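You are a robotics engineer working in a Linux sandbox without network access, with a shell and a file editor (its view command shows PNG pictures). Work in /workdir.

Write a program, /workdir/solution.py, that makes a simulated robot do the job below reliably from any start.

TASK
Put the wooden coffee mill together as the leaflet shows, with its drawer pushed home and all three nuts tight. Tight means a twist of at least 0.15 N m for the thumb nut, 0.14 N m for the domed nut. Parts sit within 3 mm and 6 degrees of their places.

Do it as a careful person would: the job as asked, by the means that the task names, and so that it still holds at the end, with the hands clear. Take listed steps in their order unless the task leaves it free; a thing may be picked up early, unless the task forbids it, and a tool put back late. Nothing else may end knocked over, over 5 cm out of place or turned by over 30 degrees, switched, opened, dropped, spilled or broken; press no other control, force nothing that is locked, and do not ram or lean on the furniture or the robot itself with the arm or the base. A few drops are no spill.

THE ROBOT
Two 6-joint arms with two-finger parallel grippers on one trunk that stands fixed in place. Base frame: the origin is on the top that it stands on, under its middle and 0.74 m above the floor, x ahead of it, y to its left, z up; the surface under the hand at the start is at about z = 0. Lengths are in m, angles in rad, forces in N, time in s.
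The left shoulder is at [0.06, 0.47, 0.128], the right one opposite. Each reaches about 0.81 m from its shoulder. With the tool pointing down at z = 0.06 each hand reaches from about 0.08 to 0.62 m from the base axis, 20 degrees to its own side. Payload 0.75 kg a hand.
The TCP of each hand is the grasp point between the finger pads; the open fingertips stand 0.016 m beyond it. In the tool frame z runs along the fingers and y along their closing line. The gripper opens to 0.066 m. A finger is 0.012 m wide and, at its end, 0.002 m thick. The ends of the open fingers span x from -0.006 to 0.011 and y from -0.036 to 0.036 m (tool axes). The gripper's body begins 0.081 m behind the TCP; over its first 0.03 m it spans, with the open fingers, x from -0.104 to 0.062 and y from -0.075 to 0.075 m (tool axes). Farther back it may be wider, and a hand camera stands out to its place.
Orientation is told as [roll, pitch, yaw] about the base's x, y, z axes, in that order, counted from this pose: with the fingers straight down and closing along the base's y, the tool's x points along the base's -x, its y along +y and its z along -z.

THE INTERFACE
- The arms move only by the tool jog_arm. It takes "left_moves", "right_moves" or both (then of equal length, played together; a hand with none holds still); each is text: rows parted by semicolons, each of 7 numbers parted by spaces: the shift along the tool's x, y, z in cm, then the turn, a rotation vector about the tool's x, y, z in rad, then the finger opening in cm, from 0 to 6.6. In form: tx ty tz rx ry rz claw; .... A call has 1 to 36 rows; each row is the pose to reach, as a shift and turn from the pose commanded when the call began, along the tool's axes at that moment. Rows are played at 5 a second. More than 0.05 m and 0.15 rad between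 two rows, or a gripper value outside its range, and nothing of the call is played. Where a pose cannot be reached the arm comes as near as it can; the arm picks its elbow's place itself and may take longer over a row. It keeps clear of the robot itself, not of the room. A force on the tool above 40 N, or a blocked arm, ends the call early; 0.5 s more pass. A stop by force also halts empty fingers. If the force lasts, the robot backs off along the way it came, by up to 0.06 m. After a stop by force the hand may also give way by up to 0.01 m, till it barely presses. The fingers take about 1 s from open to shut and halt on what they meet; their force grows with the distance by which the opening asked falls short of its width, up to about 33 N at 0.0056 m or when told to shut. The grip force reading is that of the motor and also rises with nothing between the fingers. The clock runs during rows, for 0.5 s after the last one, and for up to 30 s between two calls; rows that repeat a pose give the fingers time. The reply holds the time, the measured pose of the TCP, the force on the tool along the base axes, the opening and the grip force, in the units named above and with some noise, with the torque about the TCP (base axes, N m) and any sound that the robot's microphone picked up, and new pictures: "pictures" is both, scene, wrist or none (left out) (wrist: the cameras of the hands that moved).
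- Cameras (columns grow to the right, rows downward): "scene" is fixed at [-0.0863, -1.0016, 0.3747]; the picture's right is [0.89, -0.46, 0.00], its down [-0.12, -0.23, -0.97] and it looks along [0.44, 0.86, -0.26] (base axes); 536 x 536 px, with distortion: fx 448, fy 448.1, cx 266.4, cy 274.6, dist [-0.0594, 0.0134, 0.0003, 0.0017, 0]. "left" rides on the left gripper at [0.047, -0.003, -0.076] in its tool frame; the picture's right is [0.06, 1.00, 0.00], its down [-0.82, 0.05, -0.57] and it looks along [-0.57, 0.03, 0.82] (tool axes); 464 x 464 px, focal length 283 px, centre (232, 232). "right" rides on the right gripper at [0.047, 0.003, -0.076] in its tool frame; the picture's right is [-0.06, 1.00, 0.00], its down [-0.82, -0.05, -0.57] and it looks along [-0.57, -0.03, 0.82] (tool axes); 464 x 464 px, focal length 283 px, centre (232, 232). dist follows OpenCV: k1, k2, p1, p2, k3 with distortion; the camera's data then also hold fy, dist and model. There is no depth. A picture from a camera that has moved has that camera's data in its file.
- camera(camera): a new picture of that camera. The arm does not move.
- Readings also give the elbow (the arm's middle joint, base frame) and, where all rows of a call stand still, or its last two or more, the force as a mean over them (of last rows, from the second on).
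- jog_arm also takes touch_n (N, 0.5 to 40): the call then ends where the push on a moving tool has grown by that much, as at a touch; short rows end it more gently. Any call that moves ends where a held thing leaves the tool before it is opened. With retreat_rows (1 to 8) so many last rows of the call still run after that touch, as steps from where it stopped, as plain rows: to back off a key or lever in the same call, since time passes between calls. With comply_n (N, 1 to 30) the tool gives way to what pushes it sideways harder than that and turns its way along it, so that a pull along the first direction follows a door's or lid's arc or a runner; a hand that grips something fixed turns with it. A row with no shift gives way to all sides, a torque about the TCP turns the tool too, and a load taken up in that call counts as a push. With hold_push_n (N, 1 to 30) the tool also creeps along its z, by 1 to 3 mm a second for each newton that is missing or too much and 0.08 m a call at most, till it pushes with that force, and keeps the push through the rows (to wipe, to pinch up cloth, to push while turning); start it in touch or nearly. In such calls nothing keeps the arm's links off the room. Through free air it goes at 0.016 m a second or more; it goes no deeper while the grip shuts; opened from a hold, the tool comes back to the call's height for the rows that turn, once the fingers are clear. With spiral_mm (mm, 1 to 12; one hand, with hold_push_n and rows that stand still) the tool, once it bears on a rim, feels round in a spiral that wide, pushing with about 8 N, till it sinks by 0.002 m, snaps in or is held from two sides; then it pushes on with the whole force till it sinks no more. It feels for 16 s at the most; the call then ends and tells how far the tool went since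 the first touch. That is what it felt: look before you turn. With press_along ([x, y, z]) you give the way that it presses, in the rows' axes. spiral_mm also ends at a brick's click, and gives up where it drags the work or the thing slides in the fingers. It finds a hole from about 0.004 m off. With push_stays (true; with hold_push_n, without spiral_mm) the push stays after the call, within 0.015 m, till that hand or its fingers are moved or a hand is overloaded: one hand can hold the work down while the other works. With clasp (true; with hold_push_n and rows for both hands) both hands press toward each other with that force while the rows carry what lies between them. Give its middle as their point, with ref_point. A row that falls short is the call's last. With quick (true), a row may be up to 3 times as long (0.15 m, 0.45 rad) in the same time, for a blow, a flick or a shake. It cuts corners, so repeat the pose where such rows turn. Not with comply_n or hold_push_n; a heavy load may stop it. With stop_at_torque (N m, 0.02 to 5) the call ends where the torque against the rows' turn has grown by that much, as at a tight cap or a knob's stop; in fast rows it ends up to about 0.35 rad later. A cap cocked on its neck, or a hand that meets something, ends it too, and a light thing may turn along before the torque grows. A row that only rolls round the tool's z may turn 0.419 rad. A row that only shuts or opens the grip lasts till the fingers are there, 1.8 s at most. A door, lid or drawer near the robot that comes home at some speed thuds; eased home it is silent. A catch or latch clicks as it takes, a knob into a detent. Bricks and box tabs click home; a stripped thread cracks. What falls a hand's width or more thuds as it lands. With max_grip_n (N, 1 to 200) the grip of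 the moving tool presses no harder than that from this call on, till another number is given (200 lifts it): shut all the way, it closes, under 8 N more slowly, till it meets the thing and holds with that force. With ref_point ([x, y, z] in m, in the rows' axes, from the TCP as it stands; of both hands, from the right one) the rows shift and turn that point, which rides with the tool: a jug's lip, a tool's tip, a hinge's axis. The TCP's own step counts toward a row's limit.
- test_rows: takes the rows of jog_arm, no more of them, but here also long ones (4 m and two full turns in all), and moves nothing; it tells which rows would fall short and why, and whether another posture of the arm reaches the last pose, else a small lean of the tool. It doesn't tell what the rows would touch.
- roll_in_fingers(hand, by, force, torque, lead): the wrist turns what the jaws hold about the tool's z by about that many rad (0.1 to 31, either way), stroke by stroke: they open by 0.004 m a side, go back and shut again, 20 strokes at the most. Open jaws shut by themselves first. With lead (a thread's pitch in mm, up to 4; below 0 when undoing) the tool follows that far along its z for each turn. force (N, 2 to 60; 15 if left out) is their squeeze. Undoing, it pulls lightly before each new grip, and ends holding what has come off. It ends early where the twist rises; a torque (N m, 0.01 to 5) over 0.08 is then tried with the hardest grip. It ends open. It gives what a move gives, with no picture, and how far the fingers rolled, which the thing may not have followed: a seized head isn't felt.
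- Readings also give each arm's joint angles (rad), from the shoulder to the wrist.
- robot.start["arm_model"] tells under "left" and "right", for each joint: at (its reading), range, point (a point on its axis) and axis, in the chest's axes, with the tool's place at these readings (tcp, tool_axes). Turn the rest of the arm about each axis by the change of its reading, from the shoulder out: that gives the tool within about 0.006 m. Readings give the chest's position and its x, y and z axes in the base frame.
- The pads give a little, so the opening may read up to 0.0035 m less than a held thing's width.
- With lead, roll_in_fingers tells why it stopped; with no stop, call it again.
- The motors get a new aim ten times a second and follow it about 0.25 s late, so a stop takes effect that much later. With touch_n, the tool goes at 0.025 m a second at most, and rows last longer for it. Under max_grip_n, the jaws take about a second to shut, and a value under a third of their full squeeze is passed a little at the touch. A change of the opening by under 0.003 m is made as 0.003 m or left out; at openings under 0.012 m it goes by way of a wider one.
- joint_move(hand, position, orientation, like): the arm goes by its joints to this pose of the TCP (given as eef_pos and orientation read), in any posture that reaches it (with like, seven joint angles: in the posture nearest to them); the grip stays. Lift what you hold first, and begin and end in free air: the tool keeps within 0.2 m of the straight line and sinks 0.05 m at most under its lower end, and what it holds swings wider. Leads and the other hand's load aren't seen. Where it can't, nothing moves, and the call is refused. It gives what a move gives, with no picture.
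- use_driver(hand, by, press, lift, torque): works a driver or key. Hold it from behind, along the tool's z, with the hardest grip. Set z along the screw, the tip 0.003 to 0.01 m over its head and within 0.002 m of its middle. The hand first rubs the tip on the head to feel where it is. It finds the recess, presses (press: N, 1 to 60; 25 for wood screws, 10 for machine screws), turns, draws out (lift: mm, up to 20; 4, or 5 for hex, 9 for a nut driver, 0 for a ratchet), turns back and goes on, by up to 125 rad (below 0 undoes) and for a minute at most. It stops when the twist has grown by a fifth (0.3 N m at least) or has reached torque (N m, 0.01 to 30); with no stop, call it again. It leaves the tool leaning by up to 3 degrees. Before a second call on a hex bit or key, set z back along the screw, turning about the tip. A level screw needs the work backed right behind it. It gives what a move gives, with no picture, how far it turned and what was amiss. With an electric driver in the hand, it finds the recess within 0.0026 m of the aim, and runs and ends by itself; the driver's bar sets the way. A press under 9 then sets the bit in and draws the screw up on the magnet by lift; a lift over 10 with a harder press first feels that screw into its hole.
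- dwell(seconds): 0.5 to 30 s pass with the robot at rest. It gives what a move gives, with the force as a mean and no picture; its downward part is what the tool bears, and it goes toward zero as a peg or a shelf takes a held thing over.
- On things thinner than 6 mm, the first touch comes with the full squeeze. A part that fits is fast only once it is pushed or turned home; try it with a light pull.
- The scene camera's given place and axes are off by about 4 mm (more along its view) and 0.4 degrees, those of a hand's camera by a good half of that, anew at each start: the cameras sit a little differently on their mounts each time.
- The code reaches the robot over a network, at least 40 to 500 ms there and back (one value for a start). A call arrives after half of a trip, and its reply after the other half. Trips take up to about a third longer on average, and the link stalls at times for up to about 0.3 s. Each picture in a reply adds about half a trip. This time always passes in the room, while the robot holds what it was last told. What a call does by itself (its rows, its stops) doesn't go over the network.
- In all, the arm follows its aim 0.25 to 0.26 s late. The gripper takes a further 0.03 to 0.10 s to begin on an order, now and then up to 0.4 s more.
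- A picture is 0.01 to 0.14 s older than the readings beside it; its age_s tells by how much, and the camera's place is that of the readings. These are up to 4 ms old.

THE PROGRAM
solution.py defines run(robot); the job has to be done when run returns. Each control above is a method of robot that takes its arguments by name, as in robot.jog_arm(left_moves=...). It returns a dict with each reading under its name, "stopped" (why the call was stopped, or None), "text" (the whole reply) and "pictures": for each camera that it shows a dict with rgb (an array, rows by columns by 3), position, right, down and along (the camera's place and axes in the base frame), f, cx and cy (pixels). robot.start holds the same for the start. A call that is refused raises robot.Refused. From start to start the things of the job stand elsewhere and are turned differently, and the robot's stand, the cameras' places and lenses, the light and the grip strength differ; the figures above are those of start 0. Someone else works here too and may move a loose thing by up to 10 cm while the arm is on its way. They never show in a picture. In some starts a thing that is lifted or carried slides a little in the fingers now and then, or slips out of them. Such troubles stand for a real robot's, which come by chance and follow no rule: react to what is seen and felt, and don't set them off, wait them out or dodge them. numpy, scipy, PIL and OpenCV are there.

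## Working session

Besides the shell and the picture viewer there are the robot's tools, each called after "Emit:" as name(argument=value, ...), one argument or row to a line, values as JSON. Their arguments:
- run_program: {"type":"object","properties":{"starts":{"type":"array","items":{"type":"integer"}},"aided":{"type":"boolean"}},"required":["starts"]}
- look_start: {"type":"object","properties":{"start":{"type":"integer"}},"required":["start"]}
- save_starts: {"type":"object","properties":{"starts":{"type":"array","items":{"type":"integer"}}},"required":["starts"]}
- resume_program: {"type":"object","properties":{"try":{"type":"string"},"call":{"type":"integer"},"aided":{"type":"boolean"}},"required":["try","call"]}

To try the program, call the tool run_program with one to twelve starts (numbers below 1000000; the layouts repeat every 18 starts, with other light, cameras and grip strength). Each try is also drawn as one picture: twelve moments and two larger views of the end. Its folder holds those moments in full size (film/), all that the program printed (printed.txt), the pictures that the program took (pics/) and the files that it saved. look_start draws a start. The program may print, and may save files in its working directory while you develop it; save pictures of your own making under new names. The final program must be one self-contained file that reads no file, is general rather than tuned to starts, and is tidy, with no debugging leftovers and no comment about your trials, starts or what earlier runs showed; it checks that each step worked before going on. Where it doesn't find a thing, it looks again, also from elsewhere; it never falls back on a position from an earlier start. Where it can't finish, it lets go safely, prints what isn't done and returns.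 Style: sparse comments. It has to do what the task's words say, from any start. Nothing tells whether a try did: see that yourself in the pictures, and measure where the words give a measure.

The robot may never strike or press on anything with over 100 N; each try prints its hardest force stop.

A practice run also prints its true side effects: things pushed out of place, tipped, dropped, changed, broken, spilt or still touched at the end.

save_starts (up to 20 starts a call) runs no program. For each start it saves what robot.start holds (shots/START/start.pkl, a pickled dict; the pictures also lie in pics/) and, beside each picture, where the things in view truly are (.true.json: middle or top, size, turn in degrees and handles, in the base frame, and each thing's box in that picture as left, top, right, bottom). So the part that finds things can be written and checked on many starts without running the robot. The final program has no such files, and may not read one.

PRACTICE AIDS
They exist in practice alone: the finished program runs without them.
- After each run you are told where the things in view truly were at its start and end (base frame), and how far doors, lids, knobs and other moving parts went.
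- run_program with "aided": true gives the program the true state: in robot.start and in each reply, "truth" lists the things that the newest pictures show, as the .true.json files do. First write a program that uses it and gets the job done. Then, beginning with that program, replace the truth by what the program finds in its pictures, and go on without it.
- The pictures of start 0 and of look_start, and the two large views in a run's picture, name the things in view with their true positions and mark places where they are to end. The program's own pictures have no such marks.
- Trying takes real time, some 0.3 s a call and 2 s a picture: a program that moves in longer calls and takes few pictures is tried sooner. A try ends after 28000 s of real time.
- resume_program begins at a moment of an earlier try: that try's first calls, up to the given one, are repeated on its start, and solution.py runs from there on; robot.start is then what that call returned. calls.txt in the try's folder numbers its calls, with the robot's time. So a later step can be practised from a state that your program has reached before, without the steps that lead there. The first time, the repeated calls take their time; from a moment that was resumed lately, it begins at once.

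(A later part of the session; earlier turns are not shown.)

```bash
cd /workdir; sed -n 285,332p dev/job.py; echo ------; cat dev/fin.py; echo -----; cat dev/m5.py dev/m7.py; echo; cat dev/dbg.py
```

```text
        def at(x, y, z=0.0):
            return B @ shift(x, y - 0.063, 0.010 + z) @ inv(arm.load[1])

        self.travel(arm, at(0, -0.070, 0.04))
        for x in (0, 0.001, -0.001, 0.002, -0.002):
            arm.move(at(x, -0.068, 0.012), 0.006)
            before, watched = watched, self.sight_box(self.right.look())
            B = watched @ inv(before) @ B if norm(difference(watched, before)[:2]) > 0.002 else B
            self.sight_load(arm, arm.look())
            arm.settle(at(x, -0.060, 0.003), 0.0005, 0.0012, back=B[:3, :3] @ (0, -0.004, 0.006))
            arm.go_on(at(x, -0.057, -0.001))
            tell('drawer', 'mill box')
            arm.go_on(at(x, -0.043, -0.001))
            pushed = difference(self.sight_box(self.right.look()), watched)
            note('in', (B[:3, :3].T @ difference(arm.T, at(x, -0.043))[:3] * 1000).round(1), (pushed * 1000).round(1))
            if norm((difference(arm.T, at(x, -0.043)) - pushed)[:2]) < 0.005:
                break
            arm.move(at(x, -0.066), 0.003)
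        else:
            raise Trouble('the drawer does not go in')
        arm.go_on(at(x, -0.017 - inv(arm.load[1])[1, 3]), 0.003)
        self.release(arm)
        drawer.mounted = True

    def sight_drawer(self, view):
        """How far the drawer stands out of the box."""
        B = self.sight_box(view)
        found = best(fit([view], Drawer.mark, B @ shift(y=-out) @ Drawer.seat, freedom(B, (0.7, 3, 0.5 + 40 * out), (0.3 + 50 * out, 0.3, 0.7)),
                         [(Box.shape, B)], (6, 4, 2.5)) for out in np.arange(0, 0.08, 0.005))
        out = -(inv(B @ Drawer.seat) @ found.T)[1, 3]
        note('drawer out %.1f' % (out * 1000), '%.2f' % found.score, found.count, show=(view, [(Drawer.shape, found.T), (Box.shape, B)]))
        if found.score < FOUND:
            self.drawer.mounted = False
            raise Trouble('the drawer is not in the box')
        self.drawer.T = self.box.T @ shift(y=-out) @ Drawer.seat
        return out

    def push_drawer(self):
        arm, x = self.left, self.drawer.side
        out = -(inv(self.box.T @ Drawer.seat) @ self.drawer.T)[1, 3]
        for _ in range(5):
            arm.opening = OPEN
            out = self.sight_drawer(self.look_from(arm, shift(z=0.04) @ self.pusher(self.box.T, x, out, 0.008 + max(0, 0.03 - out))))
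            tell('drawer', 'mill box')
            if out < 0.0012:
                return
            arm.grip(0)
            arm.move(self.pusher(self.box.T, x, out, 0.008), 0.006)
------


def run(robot):
    job, done = Job(robot), 0
    try:
        job.prepare()
        for part in job.steps:
            job.complete(part)
            done += 1
    except (Trouble, robot.Refused) as trouble:
        print('Giving up: %s.' % trouble)
    for arm in job.arms.values():
        try:
            job.let_go(arm)
            job.park(arm)
        except (Trouble, robot.Refused) as trouble:
            print('The %s hand is not clear: %s.' % (arm.name, trouble))
    if done < len(job.steps):
        print('Not done: %s.' % ', '.join(part.name for part in job.steps[done:]))
    else:
        print('The mill is together.')
-----
def main(job,robot):
    if job.box.T is None: job.prepare(); snapshot(job,'cal')
    for k,part in enumerate(job.steps):
        if k<getattr(job,'done',0): continue
        job.complete(part); job.done=k+1
        snapshot(job,'done%d'%k)
    for arm in job.arms.values(): job.park(arm)
    tell('')
DROP=dict(parts=None,seed=2,again=1)
def main(job,robot):
    if job.box.T is None: job.prepare(); snapshot(job,'cal')
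    rng=np.random.default_rng(int(abs(job.box.T[0,3])*1e6)+DROP['seed']); dropped=[]
    _follow=Arm.follow
    def follow(self,path,*a,**k):
        if self.load and len(path)>9 and k.get('hold',2)==2 and not a and 'learn' not in k and dropped.count(self.load[0])<DROP['again'] and (DROP['parts'] is None or self.load[0].name in DROP['parts']):
            part,grip=self.load; dropped.append(part)
            aims=[b+self.lag(b,np.sign(b-a)) for a,b in zip(path,path[1:])]; aims=self.sweep(self.aim,aims[0],0.045)[1:-1]+aims
            n=min(len(aims),31); k=int(rng.integers(n//4,n)); aims=(aims+aims[-1:]*5)[:k+5]; origin=inv(self.chain.read(self.aim)); w=self.width
            rows=[' '.join('%.4f'%v for v in np.r_[D[:3,3]*100,rotvec(D[:3,:3]),0 if i<k else min(6.6,w*100+1.5)]) for i,D in enumerate(origin@self.chain.read(q) for q in aims)]
            self.load=None; self.jog(rows,aims[-1]); self.forget(); part.T=self.T@grip; self.opening=min(OPEN,w+0.015)
            print('DROP',part.name,'row',k,'of',n,(self.chain.true(aims[k])@grip)[:3,3].round(3))
            raise Trouble('dropped')
        return _follow(self,path,*a,**k)
    Arm.follow=follow
    for k,part in enumerate(job.steps):
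        if k<getattr(job,'done',0): continue
        job.complete(part); job.done=k+1
        snapshot(job,'done%d'%k)
    for arm in job.arms.values(): job.park(arm)
    tell('')

import pickle, time, base64, zlib, traceback
from PIL import Image
np.set_printoptions(precision=4,suppress=True,linewidth=200)
import builtins
def print(*a,**k):
    with open('out.txt','a') as f: builtins.print(*a,**k,file=f)
LOG=[]; VIEWS=[]; TAG=['']; SHOWN=[]; SPY=[]
def note(*a,show=None):
    if show:
        v,items=show; SHOWN.append((v.i,[(next((c.__name__ for c in Part.__subclasses__() if c.shape is s),None),T) for s,T in items],v.T,a[0]))
        a=a+('<%d v%d>'%(len(SHOWN)-1,v.i),)
    print('[%d]'%SPY[0].n,*a)
class Spy:
    def __init__(s, robot, n=0): s._r=robot; s.start=robot.start; s.Refused=robot.Refused; s.n=n; s.last=robot.start; SPY.append(s)
    def __getattr__(s,k):
        f=getattr(s._r,k)
        def g(**kw):
            a=f(**kw); s.n+=1
            if 'truth' in a: s.last=a
            extra=[l for l in a['text'].split('\n') if not l.startswith(('left_','right_','time_s','chest','truth'))and 'allow a turn' not in l and 'stops so far' not in l]
            if (extra and k!='camera') or a['stopped']: print('  [%d] %s NOTE'%(s.n,k), '|'.join(extra or [a['stopped']]).replace('; the commanded pose is now the measured one',''))
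            LOG.append((k,kw,{x:y for x,y in a.items() if x!='pictures'}))
            return a
        return g
def truth(reply):
    T={}
    for t in reply.get('truth') or []: T[t['name'] if t['name'] not in T else t['name']+'2']=t
    return T
def tpose(t): return spin(np.radians(t['yaw']), (t['centre'][0],t['centre'][1],t['foot_top_z'][0]))
NAMES={'drawer':'grounds drawer','burr ring':'burr ring','burr shaft':'burr shaft','hopper':'brass hopper','bridge':'shaft bridge','thumb nut':'thumb nut','collar':'notched collar','crank':'mill crank','domed nut':'domed nut','box':'mill box'}
def tell(*names):
    T=truth(SPY[0].last); b=T.get('mill box'); out=[]
    for n,t in T.items():
        if any(x in n for x in names):
            if n=='mill box' or not b: out.append('%s %s %d/%d'%(n,t['centre'][:2],t['yaw'],t['tilt']))
            else: out.append('%s %s %d/%d'%(n,(apply(inv(tpose(b)),t['centre'])*1000).round().astype(int),t['yaw']-b['yaw'],t['tilt']))
    if out: print('   TRUTH','; '.join(out))
_look=Arm.look
def look(self,*a,**k):
    v=_look(self,*a,**k); v.i=len(VIEWS)
    VIEWS.append(dict(n=self.name,tag=TAG[0],call=self.robot.n,rgb=v.rgb,f=v.f,q=v.q,width=v.width,T=v.T,tool=v.tool,mount=self.mount,truth=self.robot.last.get('truth'),load=self.load and (type(self.load[0]).__name__,self.load[1])))
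    return v
Arm.look=look
STATES={}
def plain(o): return {k:v for k,v in vars(o).items() if isinstance(v,(np.ndarray,float,int,bool,str,type(None),np.floating)) and k!='points'}
def snapshot(job,name):
    parts=[job.box]+job.steps+list(job.boards.values())
    s=dict(call=SPY[0].n,job=plain(job),unseen=dict(job.unseen),parts=[plain(p) for p in parts],cov=job.calibration.covariance,
           start={k:SPY[0].start[k] for k in ('arm_model','chest position')},
           arms={n:(plain(a),a.chain.errors,a.load and (parts.index(a.load[0]),a.load[1])) for n,a in job.arms.items()})
    STATES[name]=pickle.dumps(s); print('== STATE',name,'call',SPY[0].n,'t',SPY[0].last.get('time_s'))
def begin(robot):
    if 'RESUME' not in globals(): return Job(Spy(robot))
    s=pickle.loads(zlib.decompress(base64.b64decode(RESUME))); spy=Spy(robot,s['call'])
    spy.start=dict(robot.start,**s['start']); cam=dict(right=(1,0,0),down=(0,1,0),along=(0,0,1),position=(0,0,0)); spy.start['pictures']=dict(left=cam,right=cam)
    job=Job(spy); parts=[job.box]+job.steps+list(job.boards.values()); vars(job).update(s['job']); job.unseen=s['unseen']; job.calibration.covariance=s['cov']
    for p,d in zip(parts,s['parts']): vars(p).update(d)
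    for n,(d,e,l) in s['arms'].items():
        a=job.arms[n]; vars(a).update(d); a.chain.errors=e; a.load=l and (parts[l[0]],l[1])
    r=spy.dwell(seconds=0.5)
    for a in job.arms.values():
        q=a.q; a.note(r); a.aim=a.aim+a.q-q; a.goal=a.q
        if np.abs(a.q-q).max()>0.01: print('resumed off',a.name,a.q-q); assert np.abs(a.q-q).max()<0.04
    return job
def dump(**more): pickle.dump(dict(start=SPY[0].start,log=LOG,views=VIEWS,shown=SHOWN,states=STATES,**more), open('log.pkl','wb'))
def run(robot):
    job=begin(robot)
    try: main(job,SPY[0])
    except Exception: print(traceback.format_exc())
    finally: dump(box=job.box.T)
```

```bash
cd /workdir; cat dev/cell.py
```

```text
FIXED = [drum(48, 0, 45), drum(35, 45, 105), drum(22, 105, 160, -15), drum(22, 160, 220, -45), drum(22, 220, 300, -85),
         *(prism(150, 260, z, z + 45, 622 + 0.7 * z, -390) for z in range(0, 270, 45))]
UNSEEN = {'left': prism(140, 160, 0, 138, 320, 270), 'right': prism(140, 160, 0, 60, 320, -330)}
FLOOR = 0.024
MARGIN = 0.015
FOUND = 0.42
SURE = 0.52
MIDDLE = spin(-np.pi / 2, (0.245, -0.04, 0))
SIDES = {'left': (0.32, 0.24), 'right': (0.32, -0.33)}
BOX_VIEWS = ((0, 0.85, 0.3), (0.7, 0.65, 0.26), (1.4, 0.6, 0.24), (0, 0.45, 0.22), (-0.7, 0.65, 0.24),
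             (-1.3, 0.6, 0.23), (-0.8, 1.1, 0.25), (0, 1.2, 0.27), (0.6, 1.1, 0.26), (0, 0.7, 0.2))
TABLE_VIEWS = ((0, 0.06, 0, 0.35), (0, -0.06, 0, 0.35), (0.04, 0, 0.8, 0.6), (-0.04, 0, 1.5, 0.5))
CLOSE_VIEWS = ((0, 0.6), (1, 0.6), (-1, 0.6), (0, 0.15), (2, 0.6), (-2, 0.6), (1.2, 0.2), (-1.2, 0.2), (3, 0.5))


def upright(T, z):
    return spin(yaw_of(T), (T[0, 3], T[1, 3], z))


def best(fits):
    return max(fits, key=lambda f: f.score, default=Fit(np.eye(4), 0.0, 0))


class Cell:
    """The two arms, what stands where, and clear ways between."""

    def __init__(self, robot):
        self.left, self.right = Arm(robot, 'left'), Arm(robot, 'right')
        self.arms = {'left': self.left, 'right': self.right}
        self.calibration = Calibration([self.left, self.right])
        self.box, self.drawer, self.shaft, self.crank = Box(), Drawer(), Shaft(), Crank()
        self.steps = [self.drawer, Ring(), self.shaft, Hopper(), Bridge(), ThumbNut(-0.05), ThumbNut(0.05),
                      Collar(), self.crank, DomedNut()]
        self.boards = {'left': LeftBoard(), 'right': RightBoard()}
        self.unseen = dict(UNSEEN)

    def standing(self, skip=()):
        held = [arm.load[0] for arm in self.arms.values() if arm.load]
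        return [p for p in [self.box] + self.steps if p.T is not None and p not in held and p not in skip]

    def room(self, points, skip=()):
        """Least distance from points to anything that stands about."""
        centre = (points.min(0) + points.max(0)) / 2
        radius = norm(points.max(0) - centre)
        least = 0.04
        things = [(np.eye(4), FIXED + list(self.unseen.values()))] + [(inv(p.T), p.solids) for p in self.standing(skip)]
        for T, solids in things:
            near = [s for s in solids if distance(apply(T, [centre]), s)[0] < radius + least]
            if near:
                local = apply(T, points)
                least = min(least, *(distance(local, s).min() for s in near))
        return least

    def ground(self, points):
        """Each point's distance from the table and the boards."""
        return np.min([points[:, 2]] + [distance(apply(inv(board.T), points), solid) for board in self.boards.values()
                                        if board.T is not None for solid in board.solids], axis=0)

    def clear(self, arm, q):
        if q is None:
            return False
        points = hand_points(arm.opening if not arm.load else arm.width)
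        if arm.load:
            points = np.vstack([points, apply(arm.load[1], arm.load[0].points)])
        points = apply(arm.chain.true(q), points)
        return min(self.room(points), points[:, 2].min() - FLOOR) > MARGIN

    def route(self, arm, goal, step=0.03):
        """Joint angles up, across and down to goal, no higher than needed."""
        def rise(way):
            T = shift(z=0.015) @ arm.chain.true(way[-1])
            inward = np.r_[(arm.chain.shoulder - T[:3, 3])[:2], 0]
            for back in (0, 0.015, 0.03, 0.05):
                q = arm.reach(shift(*inward * back) @ T, way[-1])
                if q is not None and T[2, 3] < 0.45:
                    return way.append(q)
            raise Trouble('the %s hand finds no clear way' % arm.name)

        end = arm.reach(goal, arm.q if norm(difference(goal, arm.T)[3:]) < 0.5 else None)
        end = arm.reach(goal) if end is None else end
        if end is None:
            raise Trouble('the %s hand cannot reach there' % arm.name)
        ways = [arm.q], [end]
        for way in ways:
            while not self.clear(arm, way[-1]):
                rise(way)
        while True:
            across = arm.sweep(ways[0][-1], ways[1][-1], step)
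            if all(self.clear(arm, q) for q in across[1:-1]):
                return ways[0][:-1] + across + ways[1][-2::-1]
            rise(min(ways, key=lambda way: arm.chain.true(way[-1])[2, 3]))

    def travel(self, arm, goal, **options):
        arm.follow(self.route(arm, goal), **options)

    def park(self, arm):
        """Out of the other hand's way, with the box in view."""
        arm.opening = OPEN
        goal = tool_pose((0.3, 0.3 * arm.side, 0.25), -1.7 * arm.side, 0.2)
        if norm(difference(goal, arm.T)) > 0.03:
            self.travel(arm, goal)

    def look_from(self, arm, goal):
        self.travel(arm, goal, hold=2)
        return arm.look()

    def look_at(self, arm, target, yaw, tilt, away):
        """A picture of target from about that direction, or None if the arm cannot get there."""
        for more in (0, 0.15, 0.3, 0.45):
            goal = arm.aimed(target, yaw, tilt + more, away + 0.08 * more)
            if self.clear(arm, arm.reach(goal)):
                return self.look_from(arm, goal)
        return None


class Sight(Cell):
    """Finds the box and the parts in the hand cameras' pictures."""

    def around(self, T, skip=()):
        """Shapes near T that may hide a part of it."""
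        things = [(p.shape, p.T) for p in self.standing(skip) if norm(p.T[:2, 3] - T[:2, 3]) < 0.13 + p.radius]
        return things + [(arm.load[0].shape, arm.T @ arm.load[1]) for arm in self.arms.values()
                         if arm.load and arm.load[0] not in skip]

    def calibrate(self, arm):
        """Learn the arm's errors from views of the box and of its own fingers."""
        cal, B, count = self.calibration, MIDDLE if self.box.T is None else self.box.T, 0
        for turn, tilt, away in BOX_VIEWS:
            centre = B[:3, 3] + (0, 0, 0.1)
            view = self.look_at(arm, centre, arm.bearing(centre) - arm.side * turn, tilt, away)
            if view is None:
                continue
            doubt = cal.doubt(arm, view.q, B[:3, 3])
            if not cal.marks:
                places = search([view], Box.shape, B, 0.13, np.radians(np.arange(-75, 76, 7.5)), keep=5)
                spread = spread_of(doubt + np.diag([0.003, 0.003, 0, 0, 0, 0.06]) ** 2)
            else:
                radius = 3 * np.sqrt(doubt[0, 0] + doubt[1, 1]) + 0.005
                places = search([view], Box.shape, B, min(radius, 0.07), (-0.1, 0, 0.1) if radius > 0.03 else (0,), keep=3)
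                spread = spread_of(4 * doubt + np.diag([0.003, 0.003, 0.003, 0.02, 0.02, 0.03]) ** 2)
            found = best(fit([view], Box.shape, T, spread, reaches=(8, 6, 4, 2.5)) for _, T in places)
            found = fit([view], Box.shape, found.T, freedom(found.T, (10, 10, 10), (5, 5, 5)), reaches=(3, 2.5))
            if found.score < 0.5:
                note('cal missed', arm.name, turn, tilt, '%.2f' % found.score, show=(view, [(Box.shape, found.T)]))
                continue
            if not cal.marks:
                cal.new_mark(upright(found.T, 0))
            cal.add(arm, view, found, 0)
            cal.solve()
            B = self.box.T = cal.marks[0]
            count += 1
        if count < 3:
            raise Trouble('the %s camera does not find the box' % arm.name)
        self.sight_fingers(arm)
        self.box.T = cal.marks[0]
        note('cal', arm.name, count, 'views, misfit %.1f' % max(cal.misfit))

    def sight_fingers(self, arm):
        offsets, weights = [], []
        for yaw, lean in ((-0.5, -0.2), (-1.2, -0.3), (0.2, -0.4)):
            self.travel(arm, tool_pose((0.3, 0.3 * arm.side, 0.22), yaw * arm.side, lean))
            for opening in (0.025, OPEN):
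                arm.grip(opening)
                view = arm.look()
                view.T, view.covered = np.eye(4), np.zeros_like(view.covered)
                T = inv(arm.mount)
                spread = about(freedom(T, (1.5, 1.2, 1.8), (0.2, 0.2, 0.2)), T, np.zeros(3))
                starts = [T @ shift(x, y) for x in (0, -0.002, 0.002) for y in (0, -0.002, 0.002)]
                found = best(fit([view], finger_edges(arm.width), S, spread, reaches=(8, 6, 4, 2.5), prior=T) for S in starts)
                change = np.block([[-np.eye(3), -np.cross(found.T[:3, 3], np.eye(3)).T], [np.zeros((3, 3)), -np.eye(3)]])
                change = np.kron(np.eye(2), arm.mount[:3, :3]) @ change
                covariance = 4 * change @ found.covariance @ change.T + np.diag([0.0002] * 3 + [0.002] * 3) ** 2
                note('fingers', arm.name, '%.2f' % found.score, (difference(inv(found.T), arm.mount) * 1000).round(1))
                if found.score > 0.7:
                    offsets.append(difference(inv(found.T), arm.given_mount))
                    weights.append(np.linalg.inv(covariance))
            if len(offsets) > 1:
                break
        if offsets:
            weight = sum(weights)
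            offset = np.linalg.solve(weight, sum(w @ o for w, o in zip(weights, offsets)))
            self.calibration.fingers[arm.name] = offset, np.linalg.cholesky(weight).T
            self.calibration.solve()

    def match(self, view, part, T, others=()):
        """The part fitted near T in one view; its score counts the mark too."""
        turn = 5 if part.period or abs(T[2, 2]) < 0.9 else 0
        found = fit([view], part.shape, T, freedom(np.eye(4), (3, 3, 1.2), (0.3, 0.3, turn)), others, (5, 3, 2.5))
        if part.mark and found.count:
            mark = fit([view], part.mark, found.T, freedom(T, (0.2, 0.2, 0), (0, 0, 0)), [(part.shape, found.T), *others], (2.5,))
            if mark.count > 5:
                found.score = 0.65 * found.score + 0.35 * mark.score
        return found

    def judge(self, views, part, T):
        """The part slid along its ground to suit all the views."""
        fits = [self.match(view, part, T, self.around(T, [part])) for view in views]
        counts, scores = np.array([(f.count, f.score) for f in fits]).T
        shares = counts / [max(len(view.samples(part.shape, T, everywhere=True)[0]), 20) for view in views]
        shares[shares < 0.4] = 0
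        weights = shares * scores ** 4 + 1e-9
        step = weights @ [difference(f.T, T) for f in fits] / weights.sum()
        return Fit(moved(T, step * (1, 1, 0, 0, 0, 1)), (shares @ scores + 0.15) / (shares.sum() + 0.5), counts.sum())

    def candidates(self, views, part, place, radius, heights, postures=(np.eye(4),)):
        """Likely poses of a part that rests at one of the heights, the best first."""
        found = []
        for posture in postures:
            turns = part.turns(np.radians(7.5 if part.period > 2 else 30))
            if abs(posture[2, 2]) < 0.99:
                turns = np.arange(0, 2 * np.pi, min(0.4, 0.007 / part.radius))
            for z in heights:
                places = search(views, part.shape.at(posture), shift(*place[:2], z), radius, turns, keep=6, detail=60)
                found += [self.judge(views, part, T @ posture) for _, T in places if self.vacant(part, T @ posture)]
        return sorted(found, key=lambda f: -f.score)

    def vacant(self, part, T):
        return self.room(apply(T, [part.middle]), [part]) > 0.002

    def table_views(self, arm, place):
        arm.opening = OPEN
        views = [self.look_at(arm, (place[0] + x, place[1] + y * arm.side, BOARD), -turn * arm.side, tilt, 0.3)
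                 for x, y, turn, tilt in TABLE_VIEWS]
        return [view for view in views if view]

    def survey(self, arm):
        """Look over an arm's side of the table and share out what is seen among its parts."""
        place, board = SIDES[arm.name], self.boards[arm.name]
        views = self.table_views(arm, place)
        if not views:
            raise Trouble('the %s camera cannot look over its side' % arm.name)
        del self.unseen[arm.name]
        places = search(views, board.shape, spin(yaw_of(MIDDLE), (*place, 0)), 0.1, np.radians(np.arange(-21, 22, 3.5)), detail=80)
        found = best(fit(views, board.shape, T, freedom(T, (4, 4, 0), (0, 0, 2))) for _, T in places)
        note('survey board', '%.2f' % found.score)
        board.T = found.T if found.score > FOUND else None
        choices = [(0.0, [])]
        for part in (p for p in self.steps if p.hand == arm.name):
            found = self.candidates(views, part, place, 0.18, [part.rest])
            if best(found).score < FOUND:
                found = self.candidates(views, part, place, 0.18, {BOARD, 0.0} - {part.rest})
            note('survey', part.name, *['%.2f' % f.score for f in found[:5]])
            choices += [(gain + f.score - FOUND, taken + [(part, f.T)]) for gain, taken in choices for f in found[:5]
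                        if f.score > FOUND and not any(part.overlaps(f.T, p, U) or p.overlaps(U, part, f.T)
                                                       or norm((f.T - U)[:2, 3]) < 0.015 for p, U in taken)]
            choices = sorted(choices, key=lambda c: -c[0])[:40]
        for part, T in choices[0][1]:
            part.T = T

    def close_views(self, arm, target, away):
        """Three pictures of target from different sides, with the box out of the way."""
        arm.opening, views = OPEN, []
        for turn, tilt in CLOSE_VIEWS:
            yaw = arm.bearing(target) - turn * arm.side
            eye = (arm.aimed(target, yaw, tilt, away) @ arm.mount)[:3, 3]
            if len(views) < 3 and not hidden(np.array([target - eye]), [(Box.shape, shift(*-eye) @ self.box.T)])[0]:
                views += filter(None, [self.look_at(arm, target, yaw, tilt, away)])
        return views

    def inspect(self, arm, part, place, radius):
        """Look closely at a place, on the table or on the mill; tells whether the part is there, however it lies."""
        on_mill = np.abs(apply(inv(self.box.T), place)[:2]).max() < 0.06
        target = np.r_[place[:2], 0.12 if on_mill else BOARD + part.middle[2] / 2]
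        views = self.close_views(arm, target, 0.14 + radius + part.radius / 2)
        if len(views) < 2:
            return False
        if on_mill:
            seat = self.sight_box(views[0]) @ part.seat
            found = self.candidates(views, part, self.box.T[:2, 3], 0.07, [0.095], part.postures())[:2]
            for height in np.arange(0, max(part.entries, default=0) + 0.004, 0.005):
                places = search(views, part.shape, shift(z=height) @ seat, 0.012, part.turns(0.13), keep=1, detail=60)
                found += [self.judge(views, part, T) for _, T in places]
        else:
            found = self.candidates(views, part, place, radius, {0.0, BOARD, part.rest}, part.postures())
        found.sort(key=lambda f: -f.score)
        resting, leaning = best(found), best(self.lean_fit(views, part, f.T) for f in found[:3])
        found = leaning if leaning.score > resting.score + 0.04 else resting
        note('inspect', part.name, len(views), '%.2f/%.2f' % (resting.score, leaning.score), found.count, 'tilt %.0f' % np.degrees(tilt_of(found.T)), (apply(found.T, part.middle) * 1000).round(), show=(views[0], [(part.shape, found.T)]))
        if found.score < SURE or found.count < 80:
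            return False
        part.T, part.astray = found.T, True
        return True

    def lean_fit(self, views, part, T):
        """The part fitted near T at any height and slant."""
        middle, others = apply(T, part.middle), self.around(T, [part])
        spread = about(freedom(np.eye(4), (4, 4, 5), (10, 10, 10)), T, middle)
        step = min(0.35, 0.012 / part.radius)
        starts = [shift(*middle) @ pose(rotation((x, y, 0))) @ shift(*-middle) @ T
                  for x, y in step * np.array([(0, 0), (1, 0), (-1, 0), (0, 1), (0, -1)])]
        found = best(fit(views, part.shape, S, spread, others, (10, 7, 4)) for S in starts)
        return self.judge(views, part, fit(views, part.shape, found.T, spread, others, (5, 3, 2.5)).T)

    def find(self, arm, part):
        """Look for a part where it was last, then along its way, on the mill and round about."""
        centre, side = self.box.T[:3, 3], np.r_[SIDES[arm.name], 0]
        regions = [side, centre + (-0.1, 0.08 * arm.side, 0), centre + (0.15, 0.08 * arm.side, 0)]
        last, part.T = part.T, None
        if last is not None:
            last = apply(last, part.middle)
            if self.inspect(arm, part, last, 0.04):
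                return
            regions.insert(0, last if part.origin is None else (last + part.origin) / 2)
        tried = []
        for region in regions:
            views = self.table_views(arm, region)
            found = self.candidates(views, part, region, 0.17, (0.0, BOARD), part.postures()) if views else []
            note('scan', part.name, region[:2], *['%.2f' % f.score for f in found[:5]])
            for f in found[:6]:
                place = apply(f.T, part.middle)
                if f.score > max(0.3, found[0].score - 0.1) and all(norm(place - p) > 0.025 for p in tried):
                    tried.append(place)
                    if self.inspect(arm, part, place, 0.02):
                        return
            if region is regions[0] and self.inspect(arm, part, centre, 0.06):
                return
        raise Trouble('the %s is not to be seen' % part.name)

    def sight_box(self, view, B=None):
        """The box as this view shows it; B is a pose seen a moment ago, to be corrected only a little."""
        others = self.around(self.box.T, [self.box])
        found = None
        if B is not None:
            found = fit([view], Box.shape, B, freedom(B, (0.5, 0.5, 0.4), (0.1, 0.1, 0.2)), others, (3, 2.5))
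        if not found or found.score < 0.55:
            B = self.box.T
            found = fit([view], Box.shape, B, freedom(B, (4, 4, 1), (0.3, 0.3, 2)), others, (12, 6, 4, 2.5))
        if found.score < 0.55:
            found = best([found, self.seek_box(view, 0.02, np.radians(np.arange(-9, 10, 3)))])
        note('box', '%.2f' % found.score, found.count, (difference(found.T, self.box.T) * 1000).round(1)[[0, 1, 2, 5]], show=(view, [(Box.shape, found.T)] + others))
        if found.score < 0.45 or found.count < 60:
            raise Trouble('the box is not where it was')
        self.move_box(found.T)
        return found.T

    def seek_box(self, view, radius, turns):
        B = self.box.T
        mounted = [(p.shape, inv(B) @ p.T) for p in self.steps if p.mounted]
        held = [(arm.load[0].shape, arm.T @ arm.load[1]) for arm in self.arms.values() if arm.load]
        mill = total([Box.shape] + [shape.at(T) for shape, T in mounted])
        return best(fit([view], Box.shape, T, freedom(T, (3, 3, 1), (0.3, 0.3, 3)), held + [(s, T @ X) for s, X in mounted], (6, 4, 2.5))
                    for _, T in search([view], mill, B, radius, turns))

    def find_box(self, arm):
        """Look for the box from farther off, wherever it may have got to."""
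        centre = self.box.T[:3, 3] + (0, 0, 0.06 if arm.load else 0.1)
        for turn in (0, 0.7, -0.7):
            view = self.look_at(arm, centre, arm.bearing(centre) + turn, 0.8, 0.3)
            if view:
                found = self.seek_box(view, 0.12, np.radians(np.arange(-45, 46, 7.5)))
                note('find box', '%.2f' % found.score, found.count, (difference(found.T, self.box.T) * 1000).round(1)[[0, 1, 2, 5]], show=(view, [(Box.shape, found.T)]))
                if found.score > 0.5:
                    return self.move_box(found.T)
        raise Trouble('the box is not to be seen')

    def move_box(self, T):
        T = upright(T, 0)
        for part in self.steps:
            if part.mounted:
                part.T = T @ inv(self.box.T) @ part.T
        self.box.T = T

    def sight_part(self, view, part):
        """A loose part's pose, corrected from a close view."""
        turns = {0: (0,), np.pi / 2: np.radians(np.arange(-45, 45, 10))}.get(part.period, (-0.1, 0, 0.1))
        turns = turns if tilt_of(part.T) < 0.1 else (0,)
        others = self.around(part.T, [part])
        found = best(self.match(view, part, T, others) for _, T in search([view], part.shape, part.T, 0.012, turns, keep=6))
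        note('refind', part.name, '%.2f' % found.score, (difference(found.T, part.T) * 1000).round(1)[[0, 1, 2, 5]], show=(view, [(part.shape, found.T)]))
        if found.score < FOUND:
            raise Trouble('the %s is not where it was' % part.name)
        return found.T

    def sight_load(self, arm, view):
        """Correct the pose of the part in the hand, which may have slid in the fingers."""
        part = arm.load[0]

        def near(T, shifts, turns):
            spread = about(freedom(view.tool, shifts, np.multiply(turns, (1, 1, part.period > 0))), T, (view.tool @ PADS)[:3, 3])
            return fit([view], part.shape, T, spread, reaches=(8, 6, 4, 2.5))

        found = near(view.tool @ arm.grasped[-1], (1.2, 0.7, 0.8), (1.2, 2, 3))
        slides = [(0, z, roll, pitch) for z in (0, 0.004, 0.008) for roll, pitch in ((0, 0), (0.06, 0), (-0.06, 0), (0, 0.13), (0, -0.13))]
        slides += [(x, z, 0, 0) for x in (-0.004, 0.004) for z in (0, 0.005)]
        starts = [PADS @ pose(rotation((roll, pitch, 0)), (x, 0, z)) @ inv(PADS) @ arm.grasped[0] for x, z, roll, pitch in slides]
        slid = best(near(view.tool @ T, (2.5, 0.7, 2.5), (2, 6, 4)) for T in starts + [arm.load[1]])
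        note('load', '%.2f/%.2f' % (found.score, slid.score), found.count, (difference(inv(view.tool) @ found.T, arm.grasped[0]) * 1000).round(1), (difference(inv(view.tool) @ slid.T, arm.grasped[0]) * 1000).round(1) if slid.score > found.score + 0.03 else '', show=(view, [(part.shape, found.T)]))
        if slid.score > found.score + 0.05:
            found = slid
            arm.grasped.append(inv(view.tool) @ found.T)
        arm.load = part, inv(view.tool) @ found.T
        return found.score
```

```bash
cd /workdir; cat dev/parts.py; cat dev/geo.py
```

```text
# Shapes are in mm, with the origin at the middle of the underside. The mill's drawer side is -y.
def prism(half_x, half_y, z0, z1, x=0.0, y=0.0, corner=0.0):
    return np.array([x, y, (z0 + z1) / 2, half_x, half_y, (z1 - z0) / 2, corner]) / 1000


def drum(r, z0, z1, x=0.0, y=0.0):
    return prism(r, r, z0, z1, x, y, r)


def distance(points, solid):
    d = np.abs(points - solid[:3]) - solid[3:6]
    flat = d[:, :2] + solid[6]
    flat = np.linalg.norm(np.maximum(flat, 0), axis=1) + np.minimum(flat.max(1), 0) - solid[6]
    d = np.c_[flat, d[:, 2]]
    return np.linalg.norm(np.maximum(d, 0), axis=1) + np.minimum(d.max(1), 0)


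def cloud(solids, step=0.008):
    """Points on the skins of solids."""
    points = []
    for s in solids:
        grid = np.stack(np.meshgrid(*[np.linspace(-h, h, int(2 * h / step) + 2) for h in s[3:6]]), -1).reshape(-1, 3)
        grid = grid[(np.abs(grid) > s[3:6] - 1e-6).any(1)]
        if s[6]:
            grid[:, :2] *= np.minimum(1, s[6] / np.maximum(np.linalg.norm(grid[:, :2], axis=1, keepdims=True), 1e-9))
        points.append(grid + s[:3])
    return np.vstack(points)


def pinch(x, y, z, yaw, lean=0.0):
    """Tool pose with the pads at x, y and the lowest corner of the fingertips at height z (mm)."""
    T = tool_pose((0, 0, 0), yaw, lean)
    pad, tips = apply(T, (2.5, 0, 11)), apply(T, [(9.7, 0, 15.7), (-1, 0, 15.7)])
    return shift(*np.array([x - pad[0], y - pad[1], z - tips[:, 2].min()]) / 1000) @ T


OPEN = 0.066
PADS = shift(0.0025, 0, 0.011)
BOARD = 0.010
YAWS = np.radians(np.arange(0, 360, 15))
LEANS = np.radians([0, 10, 20, 30])
ALL_ROUND = np.radians(np.arange(-180, 180, 10))
FROM_BELOW = ALL_ROUND[np.abs(ALL_ROUND) > 1.5]
ACROSS = [spin(yaw) for yaw in YAWS]
ENDWISE = [pose(rotation((side * np.pi / 2, 0, 0))) for side in (1, -1)]
CAMERA_TILT = 0.607
HAND = cloud([prism(32.5, 75, -100, -67, -2.5), prism(16, 14, -100, -66, 46), prism(35, 23, -150, -95, -70),
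              drum(32, -230, -100)], 0.011)


def finger_points():
    rings = []
    for s in np.r_[0, 4, 8:64:7]:
        corners = oblong(-1 - 0.364 * s, 9.7 + 0.2 * s, 0.1 * s, 2 + 0.44 * s, 15.7 - s)
        rings += [np.linspace(a, b, int(norm(b - a) / 0.007) + 1, endpoint=False) for a, b in zip(corners, np.roll(corners, 1, 0))]
    return np.vstack(rings + [cloud([prism(28, 16, -67, -50, 4, 20)], 0.009)])


def hand_points(width, finger=finger_points()):
    finger = finger + (0, width / 2, 0)
    return np.vstack([HAND, finger, finger * (1, -1, 1)])


def finger_areas(width):
    """Convex sets of points, in the tool frame, that hold the fingers."""
    blade = [(9.7, -0.3, 15), (-0.9, -0.2, 15.2), (-25, 6.3, -51), (9.7, 2.5, 15), (23, 30, -48), (0, 30, -60)]
    root = [(31.7, 4.5, -50), (32.5, 25, -50), (32, 60, -52), (20, 6, -66), (20, 60, -66)]
    return [(np.array(p) + (0, width * 500, 0)) * (1, side, 1) / 1000 for p in (blade, root) for side in (1, -1)]


def finger_edges(width):
    lines = [[(9.69, -0.06, 15.67), (-1.04, -0.13, 15.54), (-23.1, 6.09, -45)], [(8.45, 1.23, 17), (16.89, 19.8, -25)],
             [(-14.34, 6.52, -48), (2.51, 1.79, -1.81), (5.39, 3.31, -17)]]
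    return total(wire((np.array(line) + (0, width * 500, 0)) * (1, side, 1) / 1000, False)
                 for line in lines for side in (1, -1))


def straddles(centre, width, frames, leans=ALL_ROUND):
    """(Tool pose, width) pairs for pads that close on centre (mm) along the y axes of the frames."""
    return [(shift(*np.divide(centre, 1000)) @ frame @ tool_pose((0, 0, 0), 0, lean) @ inv(PADS), width / 1000)
            for frame in frames for lean in leans]


def total(shapes):
    shapes = list(shapes)
    return sum(shapes[1:], shapes[0])


def square(half, z):
    return oblong(-half, half, -half, half, z)


class Part:
    """A piece of the mill. T is its pose, once seen, and seat its place in the frame of the box.

    mark is the detail that tells it from its look-alikes, period the turn that leaves it looking the same
    (0 if round), entries the heights over the seat where it first meets the mill. falls are the turns
    (degrees about x and y) at which it can lie, holds the ways to take it for turning it over,
    and goal the tilt at which it is best left then.
    """
    name, shape, mark, solids = '', None, None, []
    hand, width, gap, rest, period = 'right', 0.0, 0.016, BOARD, 0.0
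    seat, entries, thread, pitch, keyed = np.eye(4), (), 0.0, 0.001, False
    falls, holds, goal, play = (), [], 0.0, 0.003

    def __init__(self):
        self.T, self.origin = None, None
        self.mounted = self.tight = self.astray = False
        self.to_turn = 0.0
        self.points = cloud(self.solids)
        self.middle = (self.shape.points.min(0) + self.shape.points.max(0)) / 2
        self.radius = np.linalg.norm(self.shape.points - self.middle, axis=1).max()

    def postures(self):
        """The ways it can rest on a flat top, with its middle over the origin."""
        turned = [pose(rotation(np.radians([x, y, 0]))) for x, y in ((0, 0), *self.falls)]
        return [shift(*-apply(T, self.middle)[:2], -apply(T, self.shape.points)[:, 2].min()) @ T for T in turned]

    def turns(self, step):
        return np.arange(0, (self.period or step) - 1e-6, step)

    def seats(self):
        return [self.seat @ spin(a) for a in (np.arange(0, 6.28, self.period) if self.period else YAWS)]

    def seated(self, off):
        """Whether it is in its place, given its pose in the frame of its seat."""
        return norm(off[:2, 3]) < 0.003 and abs(off[2, 3]) < self.play and tilt_of(off) < 0.12

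    def engaged(self, off):
        """Whether it is so far on that the step goes on without taking it up again."""
        if self.thread:
            return norm(off[:2, 3]) < 0.003 and abs(off[2, 3]) < self.thread + 0.003 and tilt_of(off) < 0.2
        return self.seated(off)

    def overlaps(self, T, other, U):
        points = apply(inv(U) @ T, self.points)
        return min(distance(points, solid).min() for solid in other.solids) < -0.002


class Box(Part):
    name, width, rest, period = 'box', 0.042, 0.0, 2 * np.pi
    shape = (slab(-66, 66, -67, 67, 0, 10, 2.7) + block(-54.8, 54.8, -54.8, 54.8, 10, 85)
             + block(-62.9, 62.9, -62.9, 62.9, 85, 95) + wire(circle(20.7, 95))
             + total(lathe([(6.9, 95), (6.9, 134), (2.9, 134), (2.9, 152), (2, 153)], x, n=24) for x in (-50, 50))
             + wire(np.array([(-37.1, -55, 10), (-37.1, -55, 48.2), (37.1, -55, 48.2), (37.1, -55, 10)]) / 1000, False))
    solids = [prism(66, 67, 0, 10), prism(55, 55, 10, 85), prism(63, 63, 85, 95),
              drum(7, 95, 134, -50), drum(7, 95, 134, 50), drum(3, 134, 153, -50), drum(3, 134, 153, 50)]

    def grasps(self):
        return [(pinch(0, y, 86.5, yaw), 0) for y in (-41.5, 41.5) for yaw in (0, np.pi)]


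class LeftBoard(Part):
    shape = slab(-130, 130, -130, 130, 0, 10, 1, 12)
    solids = [prism(130, 130, 0, 10), drum(10, 10, 24, 20, 60)]


class RightBoard(Part):
    shape = slab(-120, 120, -130, 130, 0, 10, 1, 12)
    solids = [prism(120, 130, 0, 10), prism(4, 15, 10, 22, -25, 90), prism(4, 15, 10, 22, 25, 90),
              prism(6, 20, 10, 20, -50, 12), prism(6, 20, 10, 20, 35, 12)]


class Drawer(Part):
    name, hand, width, period = 'drawer', 'left', 0.004, 2 * np.pi
    mark = slab(-43, 43, -43, -35, 0, 43.5, 2.3) + lathe([(5, 0), (5, 7), (9, 10), (9, 18), (8.5, 19), (7.5, 19.5)], n=20).at(
        pose(rotation((np.pi / 2, 0, 0)), (0, -0.043, 0.0222)))
    shape = mark + loft([oblong(inset - 36, 36 - inset, inset - 35, 63 - inset, z) for inset, z in (
        (0, 0), (0, 34.4), (0.28, 35.45), (1.05, 36.22), (2.1, 36.5), (3.15, 36.22), (3.92, 35.45), (4.2, 34.4), (4.2, 4))])
    solids = [prism(36, 50, 0, 36, y=13), prism(43, 4, 0, 44, y=-39), prism(9, 10, 13, 31, y=-53)]
    seat, side = shift(0, -0.020, 0.010), 0.034
    falls = (0, 90), (0, -90)
    holds = straddles((30, 0, 18), 36.5, ENDWISE) + straddles((-30, 0, 18), 36.5, ENDWISE)

    def grasps(self):
        return [(pinch(34 * side, -19, 20, np.pi / 2, 0.21), 0) for side in (1, -1)]

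    def engaged(self, off):
        x, y, z = apply(off, (0, 0.063, 0))
        return abs(x) < 0.004 and y > -0.032 and abs(z) < 0.006 and abs(yaw_of(off)) < 0.15


class Ring(Part):
    name, hand, width, gap = 'burr ring', 'left', 0.040, 0.009
    shape = lathe([(20, 0), (20, 20), (27.1, 20), (27.1, 24), (20, 24), (20, 34), (16.5, 34), (15, 0)], closed=True)
    solids = [drum(20, 0, 34), drum(27, 20, 24)]
    seat, entries = shift(z=0.075), (0.020,)
    falls = (0, 70.5), (0, 125), (0, 180)
    holds = (straddles((0, 0, 9), 40, ACROSS, FROM_BELOW) + straddles((0, 0, 32.5), 40, ACROSS, ALL_ROUND[np.abs(ALL_ROUND) < 0.9])
             + straddles((0, 0, 17), 34, ENDWISE))

    def grasps(self):
        return [(pinch(0, 0, 25.5, yaw, lean), lean) for yaw in YAWS for lean in LEANS]


class Shaft(Part):
    name, hand, width, rest, period = 'burr shaft', 'left', 0.0112, 0.012, np.pi / 2
    mark = block(-3.2, 3.2, -3.2, 3.2, 95.4, 114.2)
    shape = (lathe([(4, 0), (4, 13), (13.2, 13), (13.9, 26), (5.75, 48.7), (5.75, 95.4)], n=24) + mark
             + lathe([(2.55, 114.2), (2.55, 125.5), (1.9, 126.2)], n=16))
    solids = [drum(4, 0, 13), drum(14, 13, 40), drum(5.6, 40, 126)]
    seat, entries = shift(z=0.054), (0.055, 0.043)
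    falls, holds, goal = ((0, 96.5),), straddles((0, 0, 56), 11.2, ACROSS) + straddles((0, 0, 20), 27, ACROSS), 1.68

    def grasps(self):
        leans = LEANS if tilt_of(self.T) < 0.5 else np.radians(np.arange(-70, 56, 5))
        return [(pinch(0, 0, 68, yaw, lean), abs(lean - 0.2)) for yaw in YAWS for lean in leans]


class Hopper(Part):
    name, hand, width = 'hopper', 'left', 0.002
    shape = (lathe([(26.8, 0), (26.8, 11), (37.1, 23.6), (38.6, 32.8), (36.9, 32.8), (35, 24), (21, 8.5), (21, 0)], closed=True)
             + wire(circle(35, 24)) + wire(circle(37.2, 23.6)))
    solids = [drum(27, 0, 15), drum(38.6, 15, 29)]
    seat, entries = shift(z=0.099), (0.081, 0.010)
    falls, holds = ((0, 66.4), (0, 180)), straddles((0, 0, 4), 53.6, ACROSS, FROM_BELOW)

    def grasps(self):
        return [(spin(yaw) @ pose(rotation((-0.19 * side, 0, 0)), (0, 0.0362 * side, 0.025)) @ pinch(0, 0, 0, 0, lean), lean)
                for yaw in YAWS for lean in LEANS for side in (1, -1)]


class Bridge(Part):
    name, width, rest, period = 'bridge', 0.022, 0.022, np.pi
    shape = (block(-61.3, 61.3, -11, 11, 0, 7) + wire(circle(6.3, 7))
             + total(wire(circle(3.65, 7, x, n=18)) for x in (-50, 50)))
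    solids = [prism(61, 11, 0, 7)]
    seat, entries = shift(z=0.134), (0.046,)
    falls = ((90, 0),)
    holds = [hold for x in (-40, 0, 40) for hold in straddles((x, 0, 4), 22, ACROSS[::12]) + straddles((x, 0, 3.5), 7, ENDWISE)]

    def grasps(self):
        return [(pinch(0, 0, z, yaw, lean), lean + (z > 0)) for z in (-1.5, 1.5) for yaw in (0, np.pi) for lean in LEANS[:2]]


class ThumbNut(Part):
    name, width = 'thumb nut', 0.022
    mark = wire(circle(3.25, 12, n=18))
    shape = lathe([(10.3, 0), (11, 0.8), (11, 11), (10, 12)]) + mark
    solids = [drum(11, 0, 12)]
    entries, thread, shoulder, span = (0.012,), 0.006, 0.012, 0.018
    falls, holds = ((0, 90),), straddles((0, 0, 6), 22, ACROSS) + straddles((0, 0, 6), 12, ENDWISE)

    def __init__(self, x):
        super().__init__()
        self.seat = shift(x, 0, 0.141)

    def grasps(self):
        return [(tool_pose((0, 0, 0.0187), yaw), 0) for yaw in YAWS]


class Collar(Part):
    name, width, period = 'collar', 0.035, np.pi / 2
    angles = np.radians(20.5 + np.add.outer(np.arange(12) * 30, (-9.5, -5.5, 5.5, 9.5))).ravel()
    teeth = np.tile((16.65, 18.4, 18.4, 16.65), 12)[:, None] * np.c_[np.cos(angles), np.sin(angles), np.zeros(48)] / 1000
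    mark = wire(square(3.85, 9))
    shape = loft([teeth, teeth + (0, 0, 0.009)]) + mark
    solids = [drum(18, 0, 9)]
    seat, entries, keyed = shift(z=0.1494), (0.0306,), True
    falls, holds = ((0, 90),), straddles((0, 0, 4.5), 35, ACROSS) + straddles((0, 0, 4.5), 9, ENDWISE)

    def grasps(self):
        return [(pinch(0, 0, 2.5, yaw), 0) for yaw in YAWS]


class Crank(Part):
    name, width, rest, period = 'crank', 0.022, 0.020, 2 * np.pi
    mark = lathe([(6, 5), (6, 10.8), (13, 20.4), (13, 34.6), (10.3, 39.8)], 85, n=24)
    shape = lathe([(11, 0), (11, 11)]) + wire(square(3.8, 11)) + block(9.5, 92, -6, 6, 0, 5) + mark
    solids = [drum(11, 0, 11), prism(42, 6, 0, 5, 50), drum(13, 5, 40, 85)]
    seat, entries, keyed = shift(z=0.1584), (0.0216,), True
    falls, play = ((90, 0), (-90, 0)), 0.009
    holds = straddles((85, 0, 27), 26, ACROSS) + straddles((0, 0, 5.5), 11, ENDWISE)

    def grasps(self):
        return [(pinch(0, 0, 2.5, yaw, lean), lean) for yaw in (0, np.pi) for lean in LEANS[:2]]


class DomedNut(Part):
    name, width = 'domed nut', 0.022
    mark = lathe([(9.2, 11), (8.6, 13.6), (6.9, 16.3), (4, 18.3), (1, 19)])
    shape = lathe([(11, 0), (11, 10), (10, 11)]) + mark
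    solids = [drum(11, 0, 19)]
    seat, entries, thread, pitch = shift(z=0.1694), (0.0106,), 0.0045, 0.00075
    shoulder, span = 0.011, 0.0
    falls, holds = ((0, 90), (0, 123)), straddles((0, 0, 5.5), 22, ACROSS) + straddles((0, 0, 9.5), 19, ENDWISE)
    grasps = ThumbNut.grasps


import cv2
import numpy as np
from scipy.spatial.transform import Rotation as Rot

DOWN = np.diag([-1.0, 1.0, -1.0])
UP = np.array([0.0, 0.0, 1.0])


def rotation(v):
    return cv2.Rodrigues(np.asarray(v, float))[0]


def rotvec(R):
    return Rot.from_matrix(R).as_rotvec()


def pose(R=None, p=(0, 0, 0)):
    T = np.eye(4)
    if R is not None:
        T[:3, :3] = R
    T[:3, 3] = p
    return T


def shift(x=0.0, y=0.0, z=0.0):
    return pose(None, (x, y, z))


def spin(yaw, p=(0, 0, 0)):
    return pose(rotation((0, 0, yaw)), p)


def inv(T):
    return pose(T[:3, :3].T, -T[:3, :3].T @ T[:3, 3])


def apply(T, p):
    return np.asarray(p, float) @ T[:3, :3].T + T[:3, 3]


def difference(A, B):
    """Shift and turn, in the outer frame's axes, that take B to A."""
    return np.r_[A[:3, 3] - B[:3, 3], rotvec(A[:3, :3] @ B[:3, :3].T)]


def moved(T, d):
    return pose(rotation(d[3:]) @ T[:3, :3], T[:3, 3] + d[:3])


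def yaw_of(T):
    return np.arctan2(T[1, 0] - T[0, 1], T[0, 0] + T[1, 1])


def tilt_of(T):
    return np.arccos(np.clip(T[2, 2], -1, 1))


def wrap(a, period=2 * np.pi):
    return (a + period / 2) % period - period / 2


def norm(v):
    return float(np.linalg.norm(v))


def tool_pose(p, yaw=0.0, lean=0.0):
    """Fingers down, camera side facing along yaw, fingertips leaning forward by lean."""
    return pose(rotation((0, 0, yaw)) @ rotation((0, -lean, 0)) @ DOWN, p)


def read_pose(reply, hand):
    return pose(Rot.from_euler('xyz', reply[hand + '_orientation']).as_matrix() @ DOWN, reply[hand + '_eef_pos'])
```

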